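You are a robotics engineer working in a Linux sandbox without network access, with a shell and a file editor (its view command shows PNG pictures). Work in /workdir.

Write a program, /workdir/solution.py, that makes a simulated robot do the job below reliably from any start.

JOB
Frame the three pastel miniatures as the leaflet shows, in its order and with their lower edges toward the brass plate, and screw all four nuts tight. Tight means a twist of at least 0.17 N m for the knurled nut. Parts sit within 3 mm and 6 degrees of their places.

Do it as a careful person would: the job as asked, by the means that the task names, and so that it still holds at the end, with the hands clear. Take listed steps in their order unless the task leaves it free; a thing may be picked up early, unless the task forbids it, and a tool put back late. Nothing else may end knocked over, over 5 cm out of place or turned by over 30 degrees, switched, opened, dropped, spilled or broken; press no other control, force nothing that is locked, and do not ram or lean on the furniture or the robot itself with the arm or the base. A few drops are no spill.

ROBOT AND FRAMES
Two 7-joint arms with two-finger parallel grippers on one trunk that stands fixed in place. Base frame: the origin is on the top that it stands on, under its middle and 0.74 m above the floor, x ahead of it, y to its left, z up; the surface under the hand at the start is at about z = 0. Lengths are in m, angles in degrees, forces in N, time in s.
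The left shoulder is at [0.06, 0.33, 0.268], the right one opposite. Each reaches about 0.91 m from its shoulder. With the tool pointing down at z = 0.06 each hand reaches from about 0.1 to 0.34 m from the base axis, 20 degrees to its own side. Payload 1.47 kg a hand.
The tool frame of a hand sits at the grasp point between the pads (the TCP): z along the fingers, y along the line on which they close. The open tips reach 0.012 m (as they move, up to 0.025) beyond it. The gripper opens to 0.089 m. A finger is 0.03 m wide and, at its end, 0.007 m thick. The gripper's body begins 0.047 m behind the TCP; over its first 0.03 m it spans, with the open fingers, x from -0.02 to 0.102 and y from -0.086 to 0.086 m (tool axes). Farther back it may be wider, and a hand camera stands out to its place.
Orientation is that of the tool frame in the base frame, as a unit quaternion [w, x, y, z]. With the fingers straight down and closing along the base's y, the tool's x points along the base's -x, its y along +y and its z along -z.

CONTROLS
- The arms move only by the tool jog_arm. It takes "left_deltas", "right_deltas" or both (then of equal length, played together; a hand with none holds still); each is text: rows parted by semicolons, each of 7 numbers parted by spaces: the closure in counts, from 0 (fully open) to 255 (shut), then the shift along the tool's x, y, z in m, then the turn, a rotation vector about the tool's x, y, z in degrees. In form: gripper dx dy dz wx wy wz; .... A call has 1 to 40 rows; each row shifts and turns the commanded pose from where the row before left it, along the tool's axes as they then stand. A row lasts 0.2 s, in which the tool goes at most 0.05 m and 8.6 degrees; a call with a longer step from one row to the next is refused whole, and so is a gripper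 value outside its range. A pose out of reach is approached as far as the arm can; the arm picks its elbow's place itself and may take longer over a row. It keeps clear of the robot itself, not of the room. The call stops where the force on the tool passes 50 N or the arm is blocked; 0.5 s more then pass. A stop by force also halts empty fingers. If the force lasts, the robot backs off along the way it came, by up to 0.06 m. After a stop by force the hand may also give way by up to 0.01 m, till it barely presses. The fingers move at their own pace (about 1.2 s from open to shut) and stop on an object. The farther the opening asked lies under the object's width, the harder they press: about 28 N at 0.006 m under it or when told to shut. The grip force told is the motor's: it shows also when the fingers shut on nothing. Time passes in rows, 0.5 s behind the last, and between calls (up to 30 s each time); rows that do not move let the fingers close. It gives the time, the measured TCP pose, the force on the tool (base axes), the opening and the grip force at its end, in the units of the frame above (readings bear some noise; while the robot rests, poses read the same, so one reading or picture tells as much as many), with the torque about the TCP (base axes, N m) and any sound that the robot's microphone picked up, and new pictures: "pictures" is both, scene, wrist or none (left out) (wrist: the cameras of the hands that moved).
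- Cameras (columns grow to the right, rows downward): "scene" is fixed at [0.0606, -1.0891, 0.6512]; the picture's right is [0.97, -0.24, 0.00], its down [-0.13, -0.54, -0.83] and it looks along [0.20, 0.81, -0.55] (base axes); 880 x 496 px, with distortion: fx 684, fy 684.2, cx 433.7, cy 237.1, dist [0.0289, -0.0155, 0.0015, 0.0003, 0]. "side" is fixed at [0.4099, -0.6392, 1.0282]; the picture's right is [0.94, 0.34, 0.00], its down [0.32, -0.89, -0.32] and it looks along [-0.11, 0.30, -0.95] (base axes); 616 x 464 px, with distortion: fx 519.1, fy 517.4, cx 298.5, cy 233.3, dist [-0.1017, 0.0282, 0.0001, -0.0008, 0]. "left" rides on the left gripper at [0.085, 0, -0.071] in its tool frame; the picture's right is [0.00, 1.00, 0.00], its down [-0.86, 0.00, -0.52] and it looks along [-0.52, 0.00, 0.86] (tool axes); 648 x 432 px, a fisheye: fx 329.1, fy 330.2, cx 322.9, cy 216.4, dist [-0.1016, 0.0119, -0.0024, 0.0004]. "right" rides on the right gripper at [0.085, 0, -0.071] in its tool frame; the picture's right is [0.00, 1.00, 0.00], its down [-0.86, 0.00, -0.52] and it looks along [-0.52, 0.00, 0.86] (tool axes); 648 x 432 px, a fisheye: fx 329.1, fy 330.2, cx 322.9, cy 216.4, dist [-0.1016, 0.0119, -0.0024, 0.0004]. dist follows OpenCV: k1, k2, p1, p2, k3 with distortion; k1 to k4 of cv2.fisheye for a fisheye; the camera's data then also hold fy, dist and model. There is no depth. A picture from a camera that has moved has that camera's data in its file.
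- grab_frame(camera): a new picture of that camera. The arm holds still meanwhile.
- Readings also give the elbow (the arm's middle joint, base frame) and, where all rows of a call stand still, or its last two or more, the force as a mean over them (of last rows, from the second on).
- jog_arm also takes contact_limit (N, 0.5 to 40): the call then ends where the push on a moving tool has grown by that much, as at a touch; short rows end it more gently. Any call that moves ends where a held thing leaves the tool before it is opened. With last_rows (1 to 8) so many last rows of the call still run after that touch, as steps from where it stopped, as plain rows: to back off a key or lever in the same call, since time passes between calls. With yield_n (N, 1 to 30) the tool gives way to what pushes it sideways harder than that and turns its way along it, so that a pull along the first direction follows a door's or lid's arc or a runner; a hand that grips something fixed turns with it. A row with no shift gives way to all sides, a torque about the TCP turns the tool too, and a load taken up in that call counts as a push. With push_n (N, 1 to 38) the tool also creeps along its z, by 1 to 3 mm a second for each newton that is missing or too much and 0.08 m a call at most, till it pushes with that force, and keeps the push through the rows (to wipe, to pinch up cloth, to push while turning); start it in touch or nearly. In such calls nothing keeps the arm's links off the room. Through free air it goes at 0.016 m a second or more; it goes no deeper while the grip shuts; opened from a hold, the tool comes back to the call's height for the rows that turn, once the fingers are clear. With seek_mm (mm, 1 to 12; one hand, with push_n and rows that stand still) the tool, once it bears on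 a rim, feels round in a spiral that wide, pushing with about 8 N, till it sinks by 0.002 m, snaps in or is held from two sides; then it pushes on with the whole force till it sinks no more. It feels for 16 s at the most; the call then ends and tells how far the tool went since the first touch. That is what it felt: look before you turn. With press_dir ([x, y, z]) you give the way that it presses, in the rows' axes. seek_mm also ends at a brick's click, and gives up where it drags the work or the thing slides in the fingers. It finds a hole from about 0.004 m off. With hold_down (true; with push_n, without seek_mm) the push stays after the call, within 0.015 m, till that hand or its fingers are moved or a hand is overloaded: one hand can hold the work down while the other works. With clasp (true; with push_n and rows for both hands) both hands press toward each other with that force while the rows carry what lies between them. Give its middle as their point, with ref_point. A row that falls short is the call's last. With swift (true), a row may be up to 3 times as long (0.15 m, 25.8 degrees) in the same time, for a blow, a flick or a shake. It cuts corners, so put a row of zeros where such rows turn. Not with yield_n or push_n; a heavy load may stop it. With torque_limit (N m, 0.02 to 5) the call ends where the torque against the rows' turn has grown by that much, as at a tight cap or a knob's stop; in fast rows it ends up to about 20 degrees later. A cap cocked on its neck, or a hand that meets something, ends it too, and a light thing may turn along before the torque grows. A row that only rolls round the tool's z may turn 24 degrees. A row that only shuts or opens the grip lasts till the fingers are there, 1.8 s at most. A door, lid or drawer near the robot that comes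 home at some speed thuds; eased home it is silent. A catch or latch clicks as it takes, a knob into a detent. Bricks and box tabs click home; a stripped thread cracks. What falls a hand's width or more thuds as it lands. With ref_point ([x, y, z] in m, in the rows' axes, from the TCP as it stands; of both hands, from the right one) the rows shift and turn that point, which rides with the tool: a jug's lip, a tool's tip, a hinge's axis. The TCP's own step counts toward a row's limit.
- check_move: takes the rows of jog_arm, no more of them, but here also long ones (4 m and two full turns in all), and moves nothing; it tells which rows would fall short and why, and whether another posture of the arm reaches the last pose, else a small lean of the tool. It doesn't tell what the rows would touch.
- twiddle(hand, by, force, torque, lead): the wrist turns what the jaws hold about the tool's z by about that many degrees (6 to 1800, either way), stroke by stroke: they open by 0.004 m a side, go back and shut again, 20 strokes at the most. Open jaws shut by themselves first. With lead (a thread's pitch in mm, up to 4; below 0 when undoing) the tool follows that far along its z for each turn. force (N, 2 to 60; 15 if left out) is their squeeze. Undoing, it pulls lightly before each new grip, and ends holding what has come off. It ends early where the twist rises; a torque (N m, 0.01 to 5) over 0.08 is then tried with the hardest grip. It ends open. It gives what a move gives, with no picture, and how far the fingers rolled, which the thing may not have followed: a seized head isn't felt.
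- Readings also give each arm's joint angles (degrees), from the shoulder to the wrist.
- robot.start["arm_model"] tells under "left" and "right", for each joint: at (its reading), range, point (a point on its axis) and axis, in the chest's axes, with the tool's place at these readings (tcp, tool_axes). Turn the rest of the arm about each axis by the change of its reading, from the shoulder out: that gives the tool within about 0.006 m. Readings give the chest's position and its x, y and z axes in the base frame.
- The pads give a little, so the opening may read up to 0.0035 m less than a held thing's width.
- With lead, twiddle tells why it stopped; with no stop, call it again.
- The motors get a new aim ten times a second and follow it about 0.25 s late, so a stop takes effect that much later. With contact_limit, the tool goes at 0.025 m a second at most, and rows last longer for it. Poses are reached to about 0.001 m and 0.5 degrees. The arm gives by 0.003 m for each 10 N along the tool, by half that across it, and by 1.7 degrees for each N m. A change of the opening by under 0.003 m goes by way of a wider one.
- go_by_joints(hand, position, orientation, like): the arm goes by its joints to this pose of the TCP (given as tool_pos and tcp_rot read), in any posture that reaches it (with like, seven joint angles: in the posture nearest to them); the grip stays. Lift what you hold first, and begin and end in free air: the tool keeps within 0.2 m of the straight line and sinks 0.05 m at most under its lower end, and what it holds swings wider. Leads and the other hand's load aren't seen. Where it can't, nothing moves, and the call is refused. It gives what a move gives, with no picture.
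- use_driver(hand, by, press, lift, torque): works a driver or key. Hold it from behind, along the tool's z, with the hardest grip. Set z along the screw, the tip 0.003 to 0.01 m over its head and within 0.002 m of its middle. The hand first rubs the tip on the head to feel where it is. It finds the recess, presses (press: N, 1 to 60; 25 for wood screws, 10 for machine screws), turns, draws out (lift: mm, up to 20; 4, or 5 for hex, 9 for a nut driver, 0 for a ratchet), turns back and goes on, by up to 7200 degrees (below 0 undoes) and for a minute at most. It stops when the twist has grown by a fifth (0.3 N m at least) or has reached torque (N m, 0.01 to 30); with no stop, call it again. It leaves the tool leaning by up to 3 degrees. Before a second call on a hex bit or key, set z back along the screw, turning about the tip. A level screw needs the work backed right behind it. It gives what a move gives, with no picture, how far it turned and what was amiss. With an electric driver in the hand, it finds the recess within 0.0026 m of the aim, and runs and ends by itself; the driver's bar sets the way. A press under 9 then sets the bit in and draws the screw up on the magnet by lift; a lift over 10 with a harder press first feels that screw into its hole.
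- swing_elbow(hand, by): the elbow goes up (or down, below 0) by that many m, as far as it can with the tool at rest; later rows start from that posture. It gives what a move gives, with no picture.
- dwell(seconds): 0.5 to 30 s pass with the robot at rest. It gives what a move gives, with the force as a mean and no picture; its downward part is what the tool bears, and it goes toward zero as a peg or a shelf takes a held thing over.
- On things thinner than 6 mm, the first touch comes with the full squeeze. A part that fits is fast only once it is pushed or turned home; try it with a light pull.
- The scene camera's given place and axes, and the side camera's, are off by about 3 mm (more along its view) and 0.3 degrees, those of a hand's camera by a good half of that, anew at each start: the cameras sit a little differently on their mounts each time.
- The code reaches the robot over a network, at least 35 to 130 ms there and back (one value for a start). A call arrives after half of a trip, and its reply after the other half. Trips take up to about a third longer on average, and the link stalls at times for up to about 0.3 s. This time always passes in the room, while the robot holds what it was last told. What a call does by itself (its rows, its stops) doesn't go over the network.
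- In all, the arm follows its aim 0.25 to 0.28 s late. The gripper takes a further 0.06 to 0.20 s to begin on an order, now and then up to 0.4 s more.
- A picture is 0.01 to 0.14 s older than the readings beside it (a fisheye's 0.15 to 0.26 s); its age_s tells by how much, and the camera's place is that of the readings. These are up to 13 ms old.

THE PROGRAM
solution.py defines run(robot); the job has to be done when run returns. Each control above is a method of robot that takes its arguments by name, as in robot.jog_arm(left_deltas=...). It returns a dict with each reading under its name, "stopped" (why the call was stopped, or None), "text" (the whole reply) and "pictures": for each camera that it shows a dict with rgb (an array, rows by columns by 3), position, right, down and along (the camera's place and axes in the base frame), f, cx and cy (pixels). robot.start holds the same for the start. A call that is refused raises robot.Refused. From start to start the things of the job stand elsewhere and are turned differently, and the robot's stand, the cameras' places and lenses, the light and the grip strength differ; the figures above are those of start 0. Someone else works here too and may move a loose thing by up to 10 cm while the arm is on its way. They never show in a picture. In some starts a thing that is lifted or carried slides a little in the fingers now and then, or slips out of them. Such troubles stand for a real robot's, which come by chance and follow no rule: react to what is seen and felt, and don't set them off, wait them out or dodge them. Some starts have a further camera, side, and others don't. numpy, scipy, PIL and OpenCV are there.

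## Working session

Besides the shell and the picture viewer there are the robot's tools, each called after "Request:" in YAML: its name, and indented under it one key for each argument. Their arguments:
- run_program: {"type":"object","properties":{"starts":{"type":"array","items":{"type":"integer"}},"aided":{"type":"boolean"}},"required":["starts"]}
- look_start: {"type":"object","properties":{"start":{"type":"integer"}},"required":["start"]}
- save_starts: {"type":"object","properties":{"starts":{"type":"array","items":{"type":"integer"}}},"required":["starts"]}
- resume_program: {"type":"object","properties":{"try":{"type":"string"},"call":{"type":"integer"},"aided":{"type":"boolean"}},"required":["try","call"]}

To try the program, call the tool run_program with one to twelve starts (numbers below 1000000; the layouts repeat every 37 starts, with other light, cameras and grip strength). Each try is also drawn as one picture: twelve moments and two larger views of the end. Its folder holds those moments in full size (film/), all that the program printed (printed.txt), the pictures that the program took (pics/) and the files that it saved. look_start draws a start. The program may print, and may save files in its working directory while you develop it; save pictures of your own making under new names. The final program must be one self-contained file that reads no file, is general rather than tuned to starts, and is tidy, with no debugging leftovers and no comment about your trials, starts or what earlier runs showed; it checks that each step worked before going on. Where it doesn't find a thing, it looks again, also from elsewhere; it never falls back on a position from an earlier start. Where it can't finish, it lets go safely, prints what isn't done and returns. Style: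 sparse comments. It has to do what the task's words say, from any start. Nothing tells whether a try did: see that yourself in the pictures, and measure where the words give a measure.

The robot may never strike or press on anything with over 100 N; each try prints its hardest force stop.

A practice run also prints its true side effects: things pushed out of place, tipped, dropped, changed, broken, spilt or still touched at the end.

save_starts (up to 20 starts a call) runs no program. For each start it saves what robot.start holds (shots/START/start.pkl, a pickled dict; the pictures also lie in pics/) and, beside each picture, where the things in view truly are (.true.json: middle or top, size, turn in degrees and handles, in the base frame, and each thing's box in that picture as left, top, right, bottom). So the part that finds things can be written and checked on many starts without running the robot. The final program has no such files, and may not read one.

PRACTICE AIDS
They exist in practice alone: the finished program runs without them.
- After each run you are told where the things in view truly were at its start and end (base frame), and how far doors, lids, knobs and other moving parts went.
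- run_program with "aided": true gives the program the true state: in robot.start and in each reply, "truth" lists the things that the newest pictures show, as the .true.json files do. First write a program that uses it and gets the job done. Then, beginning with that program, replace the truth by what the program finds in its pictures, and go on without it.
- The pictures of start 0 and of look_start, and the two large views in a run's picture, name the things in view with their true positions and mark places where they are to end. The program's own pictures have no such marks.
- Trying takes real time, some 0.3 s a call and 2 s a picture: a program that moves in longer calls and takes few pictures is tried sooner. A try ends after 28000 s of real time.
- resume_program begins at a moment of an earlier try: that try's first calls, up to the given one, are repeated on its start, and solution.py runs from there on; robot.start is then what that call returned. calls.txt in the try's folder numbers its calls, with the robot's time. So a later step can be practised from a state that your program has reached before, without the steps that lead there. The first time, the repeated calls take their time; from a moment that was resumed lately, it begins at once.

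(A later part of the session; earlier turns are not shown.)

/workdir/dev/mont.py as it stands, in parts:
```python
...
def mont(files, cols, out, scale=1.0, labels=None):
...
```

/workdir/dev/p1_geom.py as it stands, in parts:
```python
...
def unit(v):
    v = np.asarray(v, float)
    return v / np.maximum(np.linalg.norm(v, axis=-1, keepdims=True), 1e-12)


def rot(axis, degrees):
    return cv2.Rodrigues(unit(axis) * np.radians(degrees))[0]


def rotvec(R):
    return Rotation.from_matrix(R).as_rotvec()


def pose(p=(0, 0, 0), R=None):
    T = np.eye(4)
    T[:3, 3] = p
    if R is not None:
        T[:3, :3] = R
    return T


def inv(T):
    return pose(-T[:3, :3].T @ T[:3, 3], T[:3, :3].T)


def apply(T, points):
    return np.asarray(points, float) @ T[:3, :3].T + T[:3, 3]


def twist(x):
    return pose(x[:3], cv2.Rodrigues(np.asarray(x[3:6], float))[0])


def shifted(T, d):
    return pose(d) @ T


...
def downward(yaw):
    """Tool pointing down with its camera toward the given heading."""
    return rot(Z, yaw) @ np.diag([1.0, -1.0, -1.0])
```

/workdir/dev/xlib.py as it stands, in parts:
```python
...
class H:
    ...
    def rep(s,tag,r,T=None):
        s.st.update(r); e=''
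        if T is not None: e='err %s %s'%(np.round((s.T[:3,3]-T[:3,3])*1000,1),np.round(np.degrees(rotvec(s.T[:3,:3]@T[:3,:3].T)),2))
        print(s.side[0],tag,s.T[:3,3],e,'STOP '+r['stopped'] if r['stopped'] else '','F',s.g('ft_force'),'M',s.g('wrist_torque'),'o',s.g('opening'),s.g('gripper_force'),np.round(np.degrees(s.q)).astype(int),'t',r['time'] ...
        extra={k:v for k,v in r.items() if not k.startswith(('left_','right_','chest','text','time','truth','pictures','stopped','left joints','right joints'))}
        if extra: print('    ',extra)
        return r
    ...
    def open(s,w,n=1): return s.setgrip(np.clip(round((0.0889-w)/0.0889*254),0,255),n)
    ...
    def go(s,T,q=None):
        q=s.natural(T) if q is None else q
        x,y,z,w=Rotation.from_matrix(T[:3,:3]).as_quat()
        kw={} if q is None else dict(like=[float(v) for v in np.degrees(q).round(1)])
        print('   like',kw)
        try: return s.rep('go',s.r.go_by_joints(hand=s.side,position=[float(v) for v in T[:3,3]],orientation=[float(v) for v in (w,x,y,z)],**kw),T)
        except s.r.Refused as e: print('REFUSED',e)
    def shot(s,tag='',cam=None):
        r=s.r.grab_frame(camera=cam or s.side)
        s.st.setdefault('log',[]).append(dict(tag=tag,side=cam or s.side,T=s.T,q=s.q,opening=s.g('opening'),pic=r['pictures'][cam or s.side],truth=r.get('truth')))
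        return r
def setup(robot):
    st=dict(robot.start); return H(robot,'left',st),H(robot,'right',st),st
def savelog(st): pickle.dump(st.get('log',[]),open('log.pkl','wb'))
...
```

View /workdir/runs/004_start0/film.png

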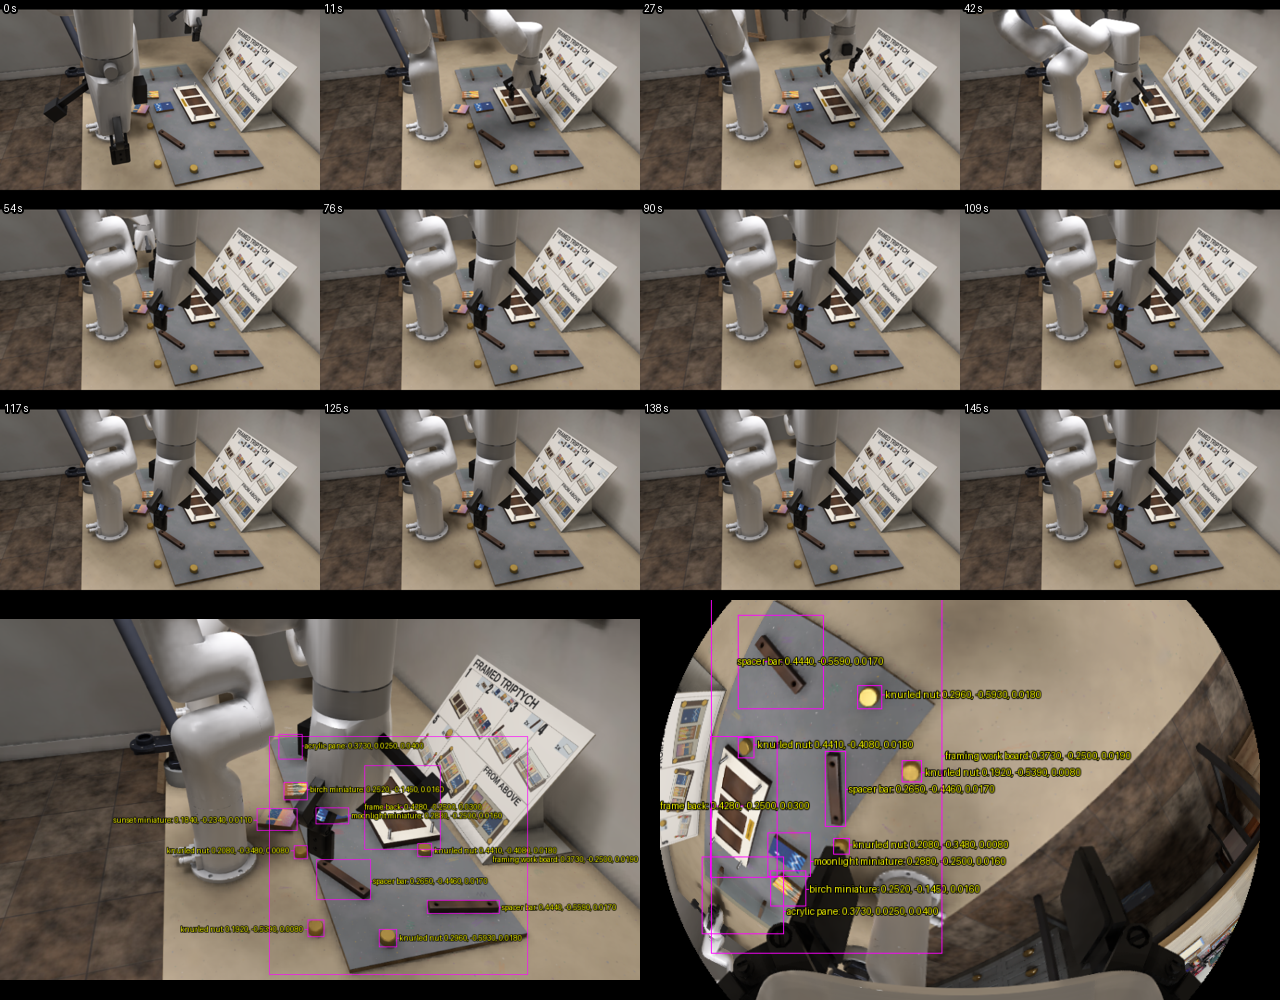

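```bash
cd /workdir; cat > dev/p3_cam.py <<'E'

# ---------------------------------------------------------------- cameras

class View:
    def __init__(self, picture, tool=None, opening=0.089):
        self.rgb = np.ascontiguousarray(picture["rgb"][..., :3]).astype(np.float32)
        axes = np.array([picture["right"], picture["down"], picture["along"]], float).T
        self.T = pose(picture["position"], Rotation.from_matrix(axes).as_matrix())
        self.focal = np.array([picture["f"], picture.get("fy", picture["f"])])
        self.middle = np.array([picture["cx"], picture["cy"]])
        self.k = np.r_[picture.get("dist", []), np.zeros(5)]
        self.fisheye = picture.get("model") == "fisheye"
        self.size = np.array(self.rgb.shape[1::-1])
        self.tool, self.opening = tool, opening

    @property
    def eye(self):
        return self.T[:3, 3]

    def bend(self, t):
        t2, k = t * t, self.k
        return t * (1 + t2 * (k[0] + t2 * (k[1] + t2 * (k[2] + t2 * k[3]))))

    def project(self, points, T=None):
        T = self.T if T is None else T
        c = (np.asarray(points, float) - T[:3, 3]) @ T[:3, :3]
        r = np.maximum(np.hypot(c[..., 0], c[..., 1]), 1e-9)
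        angle = np.arctan2(r, c[..., 2])
        if self.fisheye:
            flat = c[..., :2] * (self.bend(np.minimum(angle, 1.4)) / r)[..., None]
        else:
            flat = c[..., :2] * (np.tan(np.minimum(angle, 0.9)) / r)[..., None]
            x, y, k = flat[..., 0], flat[..., 1], self.k
            r2 = x * x + y * y
            flat = flat * (1 + r2 * (k[0] + r2 * (k[1] + r2 * k[4])))[..., None] + np.stack(
                [2 * k[2] * x * y + k[3] * (r2 + 2 * x * x), k[2] * (r2 + 2 * y * y) + 2 * k[3] * x * y], -1)
        return flat * self.focal + self.middle

    def rays(self, pixels):
        flat = (np.asarray(pixels, float) - self.middle) / self.focal
        r = np.maximum(np.linalg.norm(flat, axis=-1), 1e-9)
        t = r.copy()
        for _ in range(12):
            t = np.minimum(t + r - self.bend(t), 1.5)
        return np.concatenate([flat * (np.sin(t) / r)[..., None], np.cos(t)[..., None]], -1) @ self.T[:3, :3].T

    def hit(self, pixels, z):
        d = self.rays(pixels)
        return self.eye + d * ((z - self.eye[2]) / np.minimum(d[..., 2], -1e-3))[..., None]

    def sample(self, pixels, image=None):
        image = self.rgb if image is None else image
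        grid = pixels.reshape(len(pixels), -1, 2).astype(np.float32)
        out = cv2.remap(image, grid, None, cv2.INTER_LINEAR, borderMode=cv2.BORDER_CONSTANT)
        return out.reshape(pixels.shape[:-1] + image.shape[2:])


def sheet(T, half_x, half_y, step, z=0.0):
    """Grid of points on a plane of T: rows run along its x, columns along its y."""
    x, y = (np.arange(-round(h / step), round(h / step) + 1) * step for h in (half_x, half_y))
    return apply(T, np.stack(np.broadcast_arrays(x[:, None], y[None, :], z), -1))

E
cat > dev/t_rect.py <<'E'
for f in ('p1_geom','p3_cam'): exec(open(f'dev/{f}.py').read())
import pickle,sys
sys.path.insert(0,'dev'); from mont import mont
log=pickle.load(open('runs/004_start0/log.pkl','rb'))
V=[View(l['pic']) for l in log]
for i,l in enumerate(log):
    if l['side']!='scene': print(i,l['tag'],np.round((inv(l['T'])@V[i].T)[:3,3]*1000,2),np.round(np.degrees(rotvec((inv(l['T'])@V[i].T)[:3,:3])),2))
def rect(v,c,hx,hy,step,tick=0.01):
    im=v.sample(v.project(sheet(pose(c),hx,hy,step)))[...,::-1].clip(0,255).astype(np.uint8).copy()
    h,w=im.shape[:2]
    for k in range(-30,31):
        a=int(round(w//2+k*tick/step)); b=int(round(h//2+k*tick/step)); L=14 if k%5==0 else 6
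        cv2.line(im,(a,0),(a,L),(0,255,0)); cv2.line(im,(0,b),(L,b),(0,255,0))
    return im
if __name__=='__main__':
  mont([cv2.imread(f) if isinstance(f,str) else f for f in [V[i].rgb[...,::-1].astype(np.uint8) for i in (1,10,12,13,14,16)]],2,'v/a.png',1.2)
E
python3 dev/t_rect.py
```

```text
0 frame [ 84.71   1.2  -68.94] [-24.42 -24.37  87.66]
1 frame [ 84.68   1.01 -68.67] [-24.55 -24.43  87.62]
2 frame [ 84.59   1.18 -68.66] [-24.44 -24.41  87.59]
3 frame [ 85.53   1.24 -69.09] [-24.35 -24.38  87.69]
4 frame [ 83.89   0.34 -69.05] [-24.33 -24.41  87.57]
5 frame [ 84.25  -0.77 -68.74] [-24.37 -24.49  87.53]
6 frame [ 85.41  -1.   -68.84] [-24.3  -24.35  87.68]
7 frame [ 85.5   -1.14 -68.64] [-24.36 -24.43  87.54]
8 frame [ 85.6   -0.56 -68.66] [-24.36 -24.53  87.58]
9 frame [ 8.619e+01  4.000e-02 -6.892e+01] [-24.34 -24.35  87.62]
10 bar [ 84.21   0.73 -68.94] [-24.38 -24.33  87.65]
11 nut [ 84.08   0.77 -69.13] [-24.47 -24.3   87.65]
12 pane [ 84.4   -1.   -70.42] [-24.47 -24.34  87.58]
13 pane [ 84.4   -0.82 -70.52] [-24.39 -24.46  87.63]
14 pane [ 84.4   -0.92 -70.52] [-24.41 -24.45  87.62]
15 pane [ 86.16  -0.31 -70.77] [-24.38 -24.42  87.63]
16 pane [ 86.4   -0.42 -70.8 ] [-24.49 -24.49  87.56]
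17 pane [ 86.17   0.51 -70.45] [-24.44 -24.45  87.56]
18 pane [ 83.85   0.1  -70.38] [-24.31 -24.37  87.52]
19 fing [ 86.2   -0.79 -70.3 ] [-24.46 -24.36  87.55]
20 fing [ 86.1   -0.87 -70.4 ] [-24.46 -24.39  87.65]
21 fing [ 86.24  -0.37 -70.53] [-24.5  -24.44  87.63]
22 fing [ 86.14  -0.47 -70.63] [-24.45 -24.41  87.67]
```

View /workdir/v/a.png

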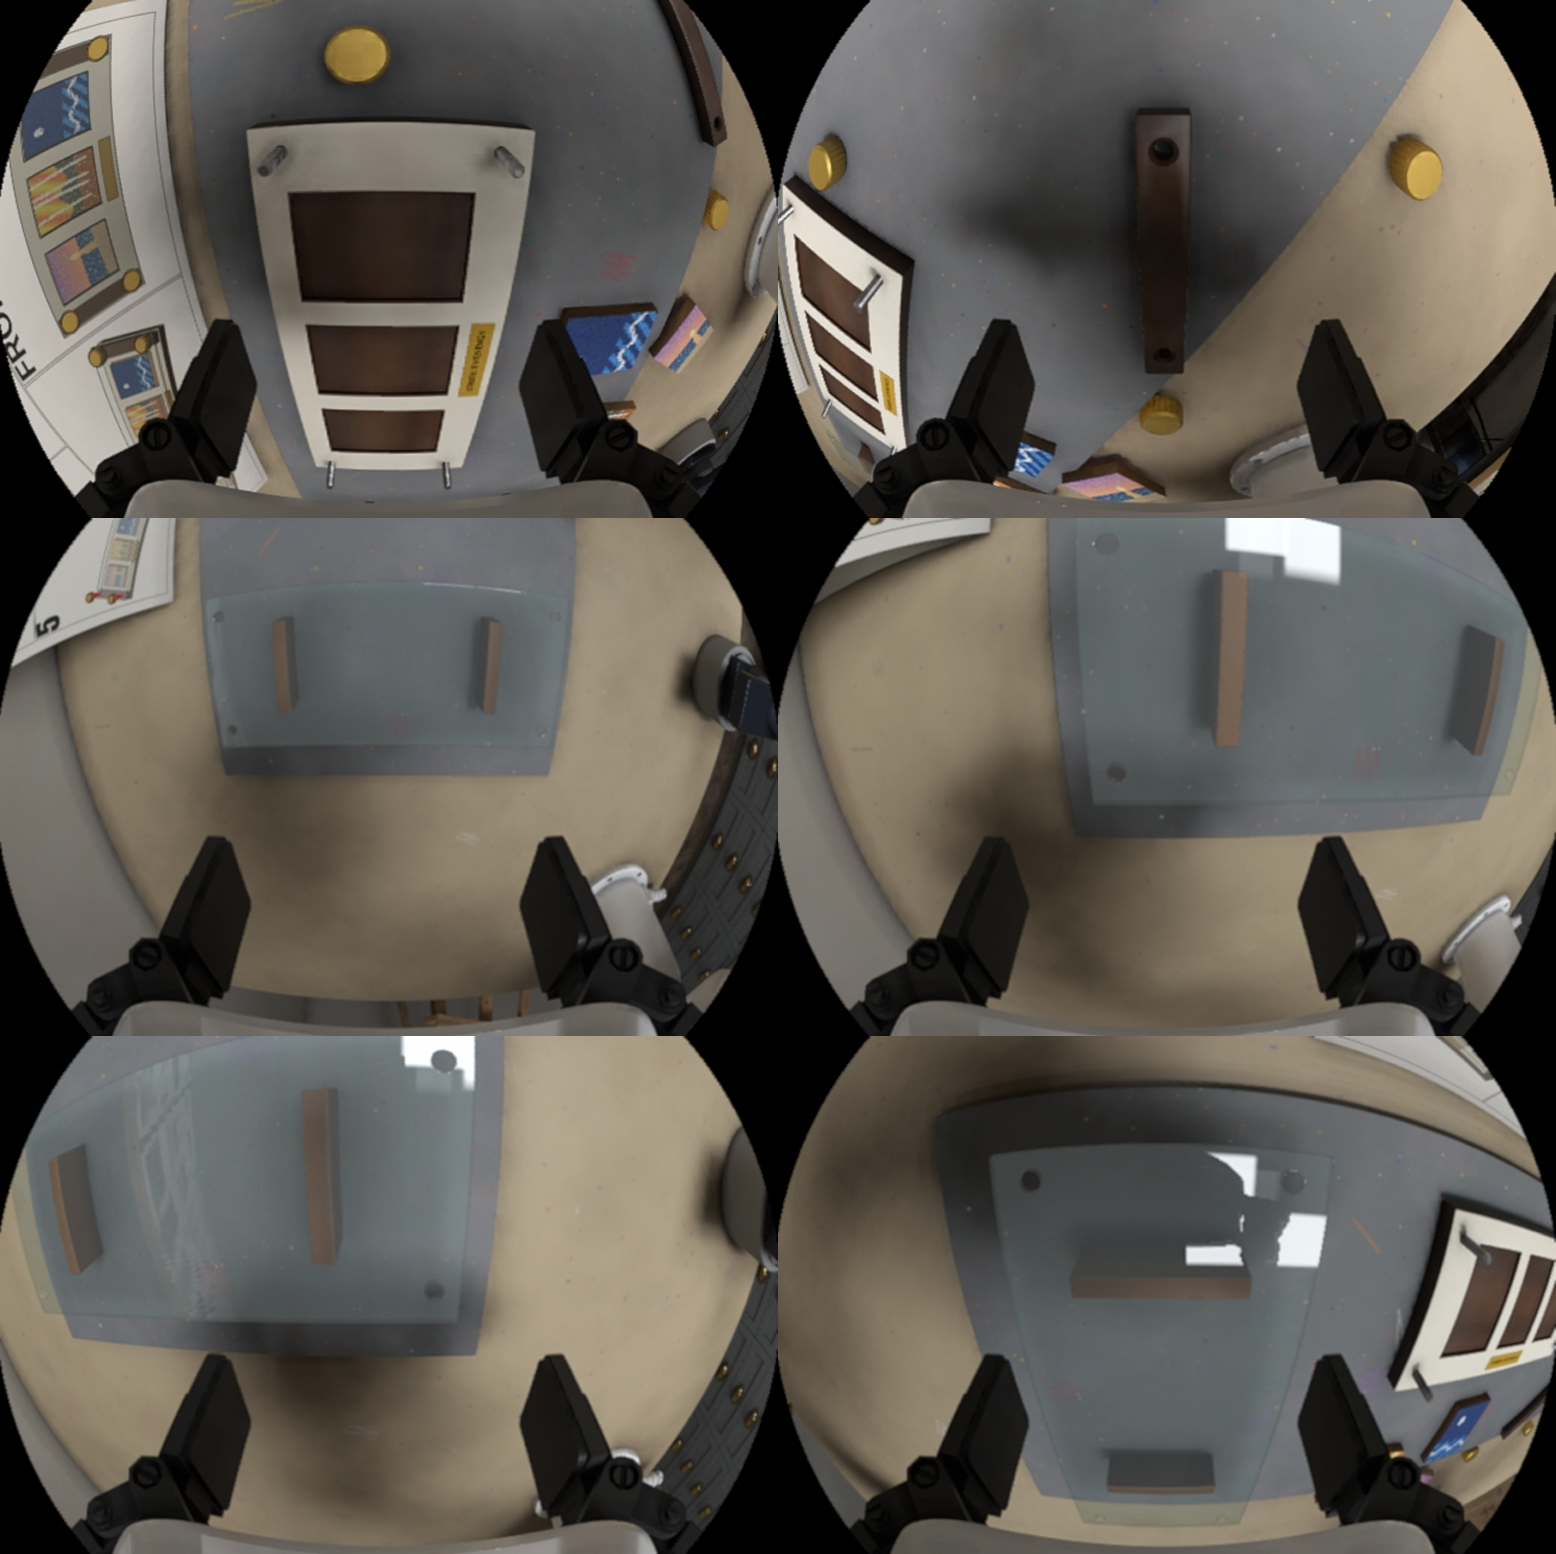

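```bash
cd /workdir; cat > dev/t_ba.py <<'E'
exec(open('dev/t_rect.py').read().split("for i,l in")[0])
np.set_printoptions(precision=3,suppress=True,linewidth=200)
MOUNT=pose([0.085,0,-0.071],np.array([[0,1,0],[-0.8564,0,-0.5163],[-0.5163,0,0.8564]]).T)
MOUNT[:3,:3]=Rotation.from_matrix(MOUNT[:3,:3]).as_matrix()
def loop(cx,cy,hx,hy,z,n=12,sign=1):
    P=[];N=[]
    s=np.linspace(-0.88,0.88,n)
    for d in (1,-1):
        P+= [[cx+d*hx,cy+t*hy,z] for t in s]; N+=[[sign*d,0,0]]*n
        P+= [[cx+t*hx,cy+d*hy,z] for t in s]; N+=[[0,sign*d,0]]*n
    return P,N
def model(d):
    hu,hv,wu,wv,pitch,wc=d
    P,N=loop(0,0,hu,hv,0,20)
    for k in (-1,0,1):
        p,n=loop(wc,k*pitch,wu,wv,0,12,-1); P+=p;N+=n
    return np.array(P),np.array(N,float)
def measure(v,T,P,N,rng):
    a=v.project(P,T); t=unit(v.project(P+np.cross(Z,N)*1e-4,T)-a); n=np.c_[-t[:,1],t[:,0]]
    n*=np.sign(((v.project(P+N*1e-4,T)-a)*n).sum(1))[:,None]
    s=np.arange(-rng,rng+.01,0.25)
    g=v.rgb.mean(2)
    prof=sum(v.sample(a[:,None]+s[None,:,None]*n[:,None]+k*t[:,None],g) for k in (-1,0,1))/3
    d=prof[:,:-4]-prof[:,4:]; s=s[2:-2]; i=d.argmax(1); ok=(i>1)&(i<len(s)-2)&(d.max(1)>12)&(a[:,1]<255)&(a[:,1]>3)&(np.hypot(*(a-v.middle).T)<300)
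    w=np.maximum(d-0.5*d.max(1,keepdims=True),0)*(np.abs(np.arange(len(s))[None]-i[:,None])<6)
    off=(w*s).sum(1)/np.maximum(w.sum(1),1e-6)
    return a+off[:,None]*n,n,ok
idx=range(10)
def unpack(x):
    return MOUNT@twist(x[:6]),pose(x[6:9],rot(Z,x[9])),x[10:16],x[16]
x=np.r_[np.zeros(6),0.428,-0.25,0.022,0,0.06,0.13,0.04,0.029,0.07,0.004,0]
def res(x,M,pv=None):
    Xc,F,d,b=unpack(x); P,N=model(d); P=apply(F,P); out=[]
    for k,i in enumerate(idx):
        m,n,ok=M[k]; T=log[i]['T']@Xc
        if pv is not None: T=shifted(T,pv[k])
        out.append((((V[i].project(P,T)-m)*n).sum(1)+b)[ok])
    return out
for rng in (14,8,4,3):
    Xc,F,d,b=unpack(x); P,N=model(d)
    M=[measure(V[i],log[i]['T']@Xc,apply(F,P),N,rng) for i in idx]
    x=least_squares(lambda x:np.concatenate(res(x,M)),x,loss='cauchy',f_scale=rng/8,x_scale=1e-3).x
    print(rng,x[:3]*1e3,np.degrees(x[3:6]),x[6:9]*1e3,x[9],x[10:16]*1e3,x[16],[round(1.48*np.median(np.abs(r)),2) for r in res(x,M)])
pv=least_squares(lambda p:np.concatenate(res(x,M,p.reshape(-1,3))),np.zeros(30),loss='cauchy',f_scale=0.4,x_scale=1e-3).x.reshape(-1,3)
print(pv*1e3,[round(1.48*np.median(np.abs(r)),2) for r in res(x,M,pv)])
pickle.dump(x,open('dev/ba0.pkl','wb'))
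E
python3 dev/t_ba.py
```

```text
14 [ -0.503  13.724 -23.502] [-0.152  0.203  0.023] [ 427.842 -249.786   50.619] 0.019769064920219768 [ 59.913 129.8    39.753  28.652  71.998   4.029] 0.038140364755704086 [np.float64(0.28), np.float64(0.4), np.float64(0.46), np.float64(0.66), np.float64(0.46), np.float64(1.0), np.float64(0.31), np.float64(0.4), np.float64(1.05), np.float64(0.47)]
8 [ -0.496  11.039 -19.108] [-0.149  0.198  0.015] [ 427.846 -249.822   45.401] 0.020059486107392145 [ 59.892 129.782  39.812  28.696  72.004   4.03 ] 0.09840344796646898 [np.float64(0.25), np.float64(0.34), np.float64(0.4), np.float64(0.67), np.float64(0.36), np.float64(0.97), np.float64(0.24), np.float64(0.31), np.float64(1.13), np.float64(0.45)]
4 [-0.355  2.484 -5.268] [-0.159  0.164 -0.023] [ 427.857 -249.942   28.903] 0.03819144943666422 [ 59.958 129.888  39.88   28.743  72.072   4.027] 0.11407374302616727 [np.float64(0.17), np.float64(0.33), np.float64(0.31), np.float64(0.73), np.float64(0.21), np.float64(0.89), np.float64(0.22), np.float64(0.27), np.float64(1.18), np.float64(0.4)]
3 [-0.291  0.254 -1.613] [-0.156  0.151 -0.04 ] [ 427.861 -249.975   24.577] 0.043907322525770065 [ 59.97  129.919  39.889  28.751  72.09    4.023] 0.11347831261637152 [np.float64(0.16), np.float64(0.32), np.float64(0.32), np.float64(0.76), np.float64(0.17), np.float64(0.88), np.float64(0.18), np.float64(0.28), np.float64(1.2), np.float64(0.35)]
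[[ 0.041  0.02   0.275]
 [-0.001  0.447 -0.303]
 [ 0.017  0.17  -0.501]
 [-0.217 -0.393 -0.215]
 [-0.047  0.093 -0.079]
 [ 0.246 -1.114 -0.221]
 [-0.059 -0.04   0.054]
 [-0.198 -0.066 -0.306]
 [-0.201 -1.019 -0.408]
 [ 0.212  0.127  0.171]] [np.float64(0.17), np.float64(0.24), np.float64(0.17), np.float64(0.2), np.float64(0.19), np.float64(0.15), np.float64(0.19), np.float64(0.08), np.float64(0.1), np.float64(0.21)]
```

```bash
cd /workdir; sed 's/ F \[.*\] o/ o/' runs/004_start0/printed.txt | grep -v like | awk 'NR>10 && NR<24' | cut -c1-150; head -30 runs/004_start0/calls.txt | tr '\n' ';'
```

```text
r go [ 0.3835 -0.2362  0.1635] err [-0.4 -0.1  0.1] [-0.06 -0.22  0.09]  o 0.0889 0.0 [  9 -21   7 149   3  52  44] t 21.4
r jog [ 0.3846 -0.2362  0.1633] err [ 0.7 -0.1 -0.1] [ 0.12  0.44 -0.02]  o 0.0889 0.0 [  9 -21   7 149   3  52  43] t 22.2
r go [ 0.384  -0.2644  0.1634] err [ 0.1 -0.5 -0. ] [ 0.03 -0.11 -0.09]  o 0.0889 0.2 [ 15 -23  -3 150  -1  52 -17] t 24.3
r jog [ 0.3835 -0.2627  0.1634] err [-0.4  1.2 -0. ] [ 0.03 -0.11 -0.2 ]  o 0.0889 0.0 [ 15 -23  -3 150  -1  52 -17] t 25.1
r go [ 0.4277 -0.2701  0.1928] err [-0.3 -0.1  0.4] [-0.08 -0.08  0.16]  o 0.0889 0.0 [  5 -16   4 140   1  56 -82] t 27.2
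r jog [ 0.4277 -0.2701  0.1923] err [-0.3 -0.1 -0.1] [-0.16  0.    0.  ]  o 0.0889 0.1 [  5 -16   4 140   1  56 -82] t 28.0
r jog [ 0.4296 -0.1747  0.1071] err [1.6 0.7 1.6] [ 0.32 -0.   -0.16]  o 0.0889 0.1 [ 11  -2  12 141   1  41 -68] t 30.2
r jog [ 0.4277 -0.1753  0.1044] err [-0.3  0.1 -1.1] [-0.16  0.16 -0.16]  o 0.0889 0.1 [ 11  -2  12 142   0  40 -67] t 31.2
r jog [ 0.429  -0.4097  0.107 ] err [1.  1.7 1.5] [0.24 0.08 0.16]  o 0.0889 0.1 [  -4   -6   -8  146   -1   40 -102] t 33.2
r jog [ 0.4274 -0.4116  0.105 ] err [-0.6 -0.2 -0.5] [ 0.16 -0.    0.16]  o 0.0889 0.1 [  -5   -6   -8  146   -1   40 -102] t 34.7
r go [ 0.457  -0.2658  0.1446] err [0.4 0.7 0.5] [ 0.08 -0.14  0.09]  o 0.0889 0.2 [   9   -6    0  139    0   47 -141] t 36.5
r jog [ 0.4559 -0.2673  0.1431] err [-0.7 -0.8 -1. ] [ 0.08 -0.14 -0.13]  o 0.0889 0.0 [   9   -6    0  139    0   47 -141] t 37.3
r go [ 0.2481 -0.4179  0.1455] err [ 0.1 -0.2  0.4] [ 0.04 -0.16 -0.18]  o 0.0889 0.1 [-31 -55   6 172   6  63  29] t 41.5
1 2.7 s go_by_joints;2 5.3 s go_by_joints;3 7.7 s jog_arm;4 9.2 s jog_arm;5 9.3 s grab_frame;6 10.7 s jog_arm;7 11.5 s jog_arm;8 11.6 s grab_frame;9 14.2 s jog_arm;10 15.8 s jog_arm;11 15.8 s grab_frame;12 17.4 s go_by_joints;13 18.2 s jog_arm;14 18.3 s grab_frame;15 21.4 s go_by_joints;16 22.2 s jog_arm;17 22.3 s grab_frame;18 24.3 s go_by_joints;19 25.1 s jog_arm;20 25.1 s grab_frame;21 27.2 s go_by_joints;22 28.0 s jog_arm;23 28.1 s grab_frame;24 30.2 s jog_arm;25 31.2 s jog_arm;26 31.2 s grab_frame;27 33.2 s jog_arm;28 34.7 s jog_arm;29 34.8 s grab_frame;30 36.5 s go_by_joints;
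```

```bash
cd /workdir; cat > dev/e3.py <<'E'
def run(robot):
    L,R,st=setup(robot)
    L.go(pose([0.37,0.25,0.25],downward(-90)))
    R.go(pose([0.428,-0.27,0.2],downward(-90)))
    R.go(pose([0.428,-0.25,0.09],downward(-90))); R.shot('go')
    def step(d,tag,still=0):
        t=downward(-90).T@np.array(d)*1e-3
        R.rep(tag,robot.jog_arm(right_deltas='0 %.5f %.5f %.5f 0 0 0'%tuple(t)+';0 0 0 0 0 0 0'*still)); R.shot('%s %s'%(tag,d))
    for i in range(5): step([0,0,0],'zero')
    for i in range(2):
        R.rep('dwell',robot.dwell(seconds=1.0)); R.shot('dwell')
    for d in (0.5,0.5,0.5,0.5,-0.5,-0.5,-0.5,-0.5,-0.5,5,-5): step([0,d,0],'y',2)
    for d in (0.5,0.5,0.5,-0.5,-0.5,-0.5,5,-5): step([d,0,0],'x',2)
    for d in (-10,-10,10,10): step([0,0,d],'z',2)
    for d in (30,-30,-30,30): step([0,d,0],'Y',0)
    savelog(st)
E
cat dev/p1_geom.py dev/p2_kin.py dev/xlib.py dev/e3.py > solution.py
cat > dev/t_ba2.py <<'E'
exec(open('dev/t_ba.py').read().split("for rng in (14")[0])
import glob
log=pickle.load(open(sorted(glob.glob('runs/*/log.pkl'))[-1],'rb')); V=[View(l['pic']) for l in log]
x=pickle.load(open('dev/ba0.pkl','rb')); Xc,F,d,b=unpack(x); P,N=model(d); P=apply(F,P)
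cmd=np.array([428,-250,90.])
for i,l in enumerate(log):
    if '[' in l['tag']: cmd=cmd+eval(l['tag'][l['tag'].index('['):])
    y=np.zeros(6)
    for rng in (8,4,3):
        m,n,ok=measure(V[i],l['T']@twist(y)@Xc,P,N,rng)
        y=least_squares(lambda y:(((V[i].project(P,l['T']@twist(y)@Xc)-m)*n).sum(1)+b)[ok],y,loss='cauchy',f_scale=0.4,x_scale=1e-3).x
    T=l['T']@twist(y); R0=downward(-90)
    print('%-18s'%l['tag'],'read-cmd',(l['T'][:3,3]*1e3-cmd).round(1),np.degrees(rotvec(l['T'][:3,:3]@R0.T)).round(2),' true-cmd',(T[:3,3]*1e3-cmd).round(2),np.degrees(rotvec(T[:3,:3]@R0.T)).round(2),' true-read',((T-l['T'])[:3,3]*1e3).round(1))
E
```

```text
(no output)
```

Request:
run_program:
  starts: [0]

```text
start 0: the program ran to its end; ended at 47 s after 72 calls; force stops 0; side effects: none; picture: runs/005_start0/film.png
truly, at the start (base frame, m): sunset miniature middle [0.184, -0.234, 0.011], turned -121.0 degrees; birch miniature middle [0.252, -0.145, 0.016], turned -100.0 degrees; moonlight miniature middle [0.288, -0.25, 0.016], turned -90.0 degrees; spacer bar middle [0.444, -0.559, 0.017], turned -103.0 degrees; spacer bar middle [0.265, -0.446, 0.017], turned 31.0 degrees; acrylic pane middle [0.373, 0.025, 0.04], turned 0.0 degrees; knurled nut middle [0.441, -0.408, 0.018], turned -7.0 degrees; knurled nut middle [0.208, -0.348, 0.008], turned 40.0 degrees; knurled nut middle [0.192, -0.539, 0.008], turned -121.0 degrees; knurled nut middle [0.296, -0.593, 0.018], turned -168.0 degrees; frame back middle [0.428, -0.25, 0.03], turned -90.0 degrees; leaflet middle [0.643, -0.252, 0.133], turned -92.0 degrees; framing work board middle [0.373, -0.25, 0.019], turned -90.0 degrees
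truly, at the end (base frame, m): sunset miniature middle [0.184, -0.234, 0.011], turned -121.0 degrees; birch miniature middle [0.252, -0.145, 0.016], turned -100.0 degrees; moonlight miniature middle [0.288, -0.25, 0.016], turned -90.0 degrees; spacer bar middle [0.444, -0.559, 0.017], turned -103.0 degrees; spacer bar middle [0.265, -0.446, 0.017], turned 31.0 degrees; acrylic pane middle [0.373, 0.025, 0.04], turned 0.0 degrees; knurled nut middle [0.441, -0.408, 0.018], turned -7.0 degrees; knurled nut middle [0.208, -0.348, 0.008], turned 40.0 degrees; knurled nut middle [0.192, -0.539, 0.008], turned -121.0 degrees; knurled nut middle [0.296, -0.593, 0.018], turned -168.0 degrees; frame back middle [0.428, -0.25, 0.03], turned -90.0 degrees; framing work board middle [0.373, -0.25, 0.019], turned -90.0 degrees; leaflet middle [0.643, -0.252, 0.133], turned -92.0 degrees
0] o 0.0889 0.0 [ 12  -4   1 147   0  37 102] t 23.3
r y [ 0.4286 -0.2489  0.0899]   F [-0.3, 0.0, 0.0] M [0.0, 0.01, 0.02] o 0.0889 0.0 [ 12  -4   1 147   0  37 102] t 24.5
r y [ 0.4283 -0.2501  0.0899]   F [-0.2, 0.2, 0.2] M [0.0, 0.0, -0.01] o 0.0889 0.1 [ 12  -4   1 147   0  37 102] t 25.8
r y [ 0.4283 -0.246   0.0898]   F [0.3, 0.5, 0.4] M [-0.02, 0.01, 0.01] o 0.0889 0.1 [ 12  -4   1 147   0  37 103] t 27.1
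r y [ 0.427  -0.2503  0.0901]   F [-0.3, 0.2, -0.5] M [-0.03, 0.01, 0.02] o 0.0889 0.1 [ 12  -4   1 147   0  37 102] t 28.3
r x [ 0.4281 -0.2505  0.0896]   F [0.3, -0.2, 0.4] M [-0.02, 0.03, -0.01] o 0.0889 0.0 [ 12  -4   1 147   0  37 102] t 29.6
r x [ 0.4281 -0.2505  0.0896]   F [-0.4, 0.0, 0.0] M [0.01, 0.01, 0.01] o 0.0889 0.0 [ 12  -4   1 147   0  37 102] t 30.9
r x [ 0.4289 -0.251   0.0897]   F [-0.7, -0.2, 0.6] M [-0.03, 0.0, 0.03] o 0.0889 0.1 [ 12  -4   1 147   0  37 102] t 32.1
r x [ 0.4279 -0.2508  0.0896]   F [-0.6, -0.1, 0.9] M [0.0, 0.01, 0.0] o 0.0889 0.0 [ 12  -4   1 147   0  37 102] t 33.4
r x [ 0.4279 -0.2508  0.0896]   F [0.9, 1.1, 0.0] M [-0.01, -0.03, 0.0] o 0.0889 0.1 [ 12  -4   1 147   0  37 102] t 34.6
r x [ 0.4279 -0.2508  0.0896]   F [0.9, -0.8, -0.1] M [0.0, 0.0, -0.03] o 0.0889 0.0 [ 12  -4   1 147   0  37 102] t 35.9
r x [ 0.4337 -0.2503  0.0902]   F [-0.2, 0.2, -0.2] M [0.0, 0.01, 0.02] o 0.0889 0.0 [ 11  -3   1 146   0  37 102] t 37.2
r x [ 0.4282 -0.25    0.09  ]   F [0.1, -0.4, -0.6] M [0.03, 0.0, 0.01] o 0.0889 0.1 [ 12  -4   1 147   0  37 102] t 38.4
r z [ 0.4277 -0.2508  0.0795]   F [0.1, 0.0, 0.2] M [-0.06, -0.01, 0.0] o 0.0889 0.1 [ 11  -2   1 147   0  35 102] t 39.7
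r z [ 0.4279 -0.2515  0.0693]   F [0.2, 0.1, -0.6] M [-0.01, -0.01, 0.02] o 0.0889 0.1 [ 11  -1   1 148   0  33 102] t 41.0
r z [ 0.4283 -0.2503  0.08  ]   F [0.3, -0.3, 0.7] M [0.01, -0.02, 0.0] o 0.0889 0.1 [ 11  -2   1 147   0  35 102] t 42.2
r z [ 0.4278 -0.2507  0.09  ]   F [0.0, 0.2, 0.8] M [-0.02, 0.01, 0.0] o 0.0889 0.0 [ 11  -4   1 147   0  37 102] t 43.5
r Y [ 0.4289 -0.22    0.09  ]   F [0.5, 0.4, 1.0] M [0.01, 0.02, -0.03] o 0.0889 0.1 [ 13  -2   3 145   0  37 106] t 44.4
r Y [ 0.4285 -0.2502  0.0913]   F [0.6, 0.1, -0.4] M [0.02, -0.01, 0.01] o 0.0889 0.0 [ 11  -4   1 147   0  37 102] t 45.2
r Y [ 0.4281 -0.2798  0.0915]   F [0.0, -0.2, 0.4] M [-0.03, 0.02, 0.01] o 0.0889 0.1 [  9  -5  -1 148   0  37  98] t 46.1
r Y [ 0.4285 -0.2498  0.0911]   F [-0.1, 0.3, 0.2] M [-0.02, -0.01, 0.02] o 0.0889 0.0 [ 11  -4   1 147   0  37 102] t 47.0
```

```bash
cd /workdir; python3 dev/t_ba2.py
```

```text
go                 read-cmd [ 0.5 -0.1  0.1] [-0.    0.16 -0.  ]  true-cmd [ 0.1  -0.92 -0.53] [ 0.12  0.35 -0.04]  true-read [-0.4 -0.8 -0.6]
zero [0, 0, 0]     read-cmd [ 0.5 -0.1  0. ] [-0.08  0.08 -0.  ]  true-cmd [ 0.1  -0.09 -0.4 ] [ 0.13  0.06 -0.01]  true-read [-0.4  0.  -0.4]
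zero [0, 0, 0]     read-cmd [ 0.5 -0.1  0.1] [-0.08  0.08 -0.  ]  true-cmd [ 0.23 -0.09 -0.32] [ 0.12  0.06 -0.01]  true-read [-0.3  0.  -0.4]
zero [0, 0, 0]     read-cmd [ 0.5 -0.1  0.1] [-0.08  0.08 -0.  ]  true-cmd [ 0.25 -0.1  -0.32] [ 0.12  0.08 -0.01]  true-read [-0.3  0.  -0.4]
zero [0, 0, 0]     read-cmd [ 0.5 -0.1  0.1] [-0.08  0.08 -0.  ]  true-cmd [ 0.25 -0.1  -0.32] [ 0.13  0.08 -0.01]  true-read [-0.2  0.  -0.4]
zero [0, 0, 0]     read-cmd [ 0.5 -0.1  0.1] [-0.08  0.08 -0.  ]  true-cmd [ 0.25 -0.1  -0.32] [ 0.13  0.08 -0.02]  true-read [-0.3 -0.  -0.4]
dwell              read-cmd [ 0.5 -0.1  0.1] [-0.08  0.08 -0.  ]  true-cmd [ 0.27 -0.11 -0.31] [ 0.13  0.1  -0.01]  true-read [-0.2 -0.  -0.4]
dwell              read-cmd [ 0.5 -0.1  0.1] [-0.08  0.08 -0.  ]  true-cmd [ 0.23 -0.09 -0.33] [ 0.12  0.07 -0.01]  true-read [-0.3  0.  -0.4]
y [0, 0.5, 0]      read-cmd [ 0.5 -0.6  0.1] [-0.08  0.08 -0.  ]  true-cmd [ 0.23 -0.61 -0.31] [ 0.13  0.07 -0.01]  true-read [-0.3 -0.  -0.4]
y [0, 0.5, 0]      read-cmd [ 0.7 -0.1  0. ] [-0.08  0.08 -0.  ]  true-cmd [ 0.59 -0.36 -0.36] [ 0.18  0.14 -0.03]  true-read [-0.1 -0.3 -0.4]
y [0, 0.5, 0]      read-cmd [ 0.6 -0.6  0. ] [-0.08  0.08 -0.  ]  true-cmd [ 0.58 -0.92 -0.31] [ 0.21  0.15 -0.02]  true-read [-0.  -0.3 -0.3]
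y [0, 0.5, 0]      read-cmd [ 0.8 -0.2  0. ] [-0.08  0.08 -0.  ]  true-cmd [ 0.69 -0.21 -0.33] [ 0.19  0.06 -0.02]  true-read [-0.1 -0.  -0.3]
y [0, -0.5, 0]     read-cmd [0.8 0.2 0. ] [-0.08  0.08 -0.  ]  true-cmd [ 0.7   0.26 -0.31] [ 0.21  0.07 -0.02]  true-read [-0.1  0.1 -0.3]
y [0, -0.5, 0]     read-cmd [ 0.5  0.  -0.1] [-0.08  0.08 -0.  ]  true-cmd [ 0.48 -0.45 -0.36] [ 0.23  0.1  -0.02]  true-read [-0.  -0.5 -0.3]
y [0, -0.5, 0]     read-cmd [ 0.5  0.6 -0.1] [-0.08  0.08 -0.  ]  true-cmd [ 0.46  0.07 -0.37] [ 0.21  0.06 -0.02]  true-read [-0.  -0.5 -0.3]
y [0, -0.5, 0]     read-cmd [ 0.6  1.1 -0.1] [-0.08  0.08 -0.  ]  true-cmd [ 0.46  0.58 -0.38] [ 0.2   0.05 -0.02]  true-read [-0.1 -0.5 -0.3]
y [0, -0.5, 0]     read-cmd [ 0.3  0.4 -0.1] [-0.08  0.08 -0.  ]  true-cmd [ 0.29  0.28 -0.43] [ 0.16  0.1  -0.04]  true-read [-0.  -0.1 -0.3]
y [0, 5, 0]        read-cmd [ 0.3 -0.5 -0.2] [ 0.08  0.08 -0.  ]  true-cmd [ 0.32 -0.66 -0.38] [ 0.2   0.1  -0.02]  true-read [ 0.  -0.2 -0.2]
y [0, -5, 0]       read-cmd [-1.   0.2  0.1] [-0.08  0.08 -0.  ]  true-cmd [-1.06 -0.2  -0.56] [ 0.21  0.06 -0.01]  true-read [-0.1 -0.4 -0.7]
x [0.5, 0, 0]      read-cmd [-0.4  0.  -0.4] [-0.08  0.08 -0.  ]  true-cmd [-0.58 -0.2  -0.64] [ 0.14  0.04 -0.01]  true-read [-0.2 -0.2 -0.2]
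x [0.5, 0, 0]      read-cmd [-0.9  0.  -0.4] [-0.08  0.08 -0.  ]  true-cmd [-1.08 -0.18 -0.65] [ 0.14  0.04 -0.01]  true-read [-0.2 -0.2 -0.2]
x [0.5, 0, 0]      read-cmd [-0.6 -0.5 -0.3] [-0.08  0.08 -0.  ]  true-cmd [-0.65 -0.54 -0.7 ] [ 0.17 -0.01 -0.02]  true-read [-0.  -0.  -0.4]
x [-0.5, 0, 0]     read-cmd [-1.1 -0.3 -0.4] [-0.08  0.08 -0.  ]  true-cmd [-1.17 -0.17 -0.75] [ 0.16  0.04 -0.  ]  true-read [-0.1  0.1 -0.3]
x [-0.5, 0, 0]     read-cmd [-0.6 -0.3 -0.4] [-0.08  0.08 -0.  ]  true-cmd [-0.61 -0.24 -0.69] [ 0.18  0.03 -0.03]  true-read [-0.   0.1 -0.3]
x [-0.5, 0, 0]     read-cmd [-0.1 -0.3 -0.4] [-0.08  0.08 -0.  ]  true-cmd [-0.18 -0.24 -0.7 ] [ 0.19 -0.02 -0.02]  true-read [-0.1  0.1 -0.3]
x [5, 0, 0]        read-cmd [0.7 0.2 0.2] [-0.08  0.08 -0.  ]  true-cmd [ 0.81 -0.18 -0.42] [ 0.19  0.16 -0.02]  true-read [ 0.1 -0.4 -0.6]
x [-5, 0, 0]       read-cmd [0.2 0.5 0. ] [-0.08  0.08 -0.  ]  true-cmd [-0.04  0.26 -0.49] [ 0.16  0.03 -0.01]  true-read [-0.2 -0.2 -0.5]
z [0, 0, -10]      read-cmd [-0.3 -0.3 -0.5] [-0.08  0.08 -0.  ]  true-cmd [-0.4  -0.43 -1.02] [ 0.13  0.07 -0.01]  true-read [-0.1 -0.1 -0.5]
z [0, 0, -10]      read-cmd [-0.1 -1.  -0.7] [-0.08  0.08 -0.  ]  true-cmd [-0.17 -1.38 -1.17] [ 0.1   0.16 -0.05]  true-read [-0.1 -0.4 -0.5]
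z [0, 0, 10]       read-cmd [0.3 0.2 0. ] [ 0.08  0.08 -0.  ]  true-cmd [ 0.36 -0.05 -0.49] [ 0.11  0.11 -0.02]  true-read [ 0.1 -0.2 -0.5]
z [0, 0, 10]       read-cmd [-0.2 -0.2  0. ] [ 0.08  0.08 -0.  ]  true-cmd [-0.48 -0.4  -0.15] [ 0.16 -0.   -0.02]  true-read [-0.3 -0.2 -0.1]
Y [0, 30, 0]       read-cmd [0.9 0.5 0. ] [-0.08  0.08 -0.08]  true-cmd [ 0.69 -0.41 -0.44] [-0.06  0.02 -0.08]  true-read [-0.2 -0.9 -0.4]
Y [0, -30, 0]      read-cmd [0.5 0.3 1.3] [ 0.08  0.08 -0.  ]  true-cmd [0.54 1.65 0.95] [0.3  0.11 0.14]  true-read [ 0.   1.4 -0.4]
Y [0, -30, 0]      read-cmd [0.1 0.7 1.5] [ 0.08  0.08 -0.  ]  true-cmd [0.53 1.29 0.88] [-0.03  0.   -0.02]  true-read [ 0.4  0.6 -0.6]
Y [0, 30, 0]       read-cmd [0.5 0.7 1.1] [-0.08  0.08 -0.  ]  true-cmd [-0.74 -0.4  -0.02] [0.11 0.07 0.  ]  true-read [-1.2 -1.1 -1.1]
```

```bash
cd /workdir; cat > dev/t_m.py <<'E'
exec(open('dev/t_ba.py').read().split("for rng in (14")[0])
x=pickle.load(open('dev/ba0.pkl','rb')); Xc,F,d,b=unpack(x)
Xc=pose([0,0,F[2,3]-0.022])@Xc
print((Xc@inv(MOUNT))[:3,3]*1e3, Xc[:3,3]*1e3)
for i in range(12): V[i].T=log[i]['T']@Xc
for i in range(12,19): V[i].T=log[i]['T']@MOUNT
ims=[]
def side(v,c,d,hh=0.02,hw=0.02,step=0.0001):
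    d=unit(np.r_[(np.array(c)-v.eye)[:2],0]); T=pose(c,np.c_[-Z,np.cross(Z,d),-np.cross(Z,np.cross(Z,d))])
    im=v.sample(v.project(sheet(T,hh,hw,step)))[...,::-1].clip(0,255).astype(np.uint8).copy(); h,w=im.shape[:2]
    for k in range(-30,31):
        a=int(round(w//2+k*0.002/step)); b=int(round(h//2+k*0.002/step)); L=14 if k%5==0 else 6
        cv2.line(im,(a,0),(a,L),(0,255,0)); cv2.line(im,(0,b),(L,b),(0,255,0))
    return im
ims.append(rect(V[1],[0.428+0.048,-0.25-0.118,0.05],0.02,0.02,0.0001,0.002))
ims.append(rect(V[8],[0.428+0.048,-0.25-0.118,0.05],0.02,0.02,0.0001,0.002))
ims.append(rect(V[1],[0.428+0.048,-0.25-0.118,0.022],0.02,0.02,0.0001,0.002))
ims.append(side(V[10],[0.428-0.048,-0.25-0.118,0.036],0))
ims.append(rect(V[10],[0.265+0.048*0.515,-0.446-0.048*0.857,0.023],0.02,0.02,0.0001,0.002))
ims.append(rect(V[14],[0.373-0.118,0.025-0.048,0.042],0.02,0.02,0.0001,0.002))
ims.append(rect(V[16],[0.373+0.118,0.025+0.048,0.042],0.02,0.02,0.0001,0.002))
ims.append(rect(V[11],[0.296,-0.593,0.026],0.02,0.02,0.0001,0.002))
ims.append(rect(V[12],[0.373,0.025,0.038],0.16,0.16,0.0008))
ims.append(rect(V[0],[0.428,-0.25,0.022],0.16,0.16,0.0008))
ims.append(rect(V[0],[0.378,-0.25,0.022],0.04,0.04,0.0002))
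ims.append(side(V[10],[0.208,-0.348,0.008],0))
mont(ims,4,'v/a.png',1)
E
python3 dev/t_m.py
```

```text
[0.423 0.011 0.831] [ 85.616  -0.291 -69.936]Traceback (most recent call last):
  File "/workdir/dev/t_m.py", line 15, in <module>
    ims.append(rect(V[1],[0.428+0.048,-0.25-0.118,0.05],0.02,0.02,0.0001,0.002))
               ^^^^
NameError: name 'rect' is not defined
```

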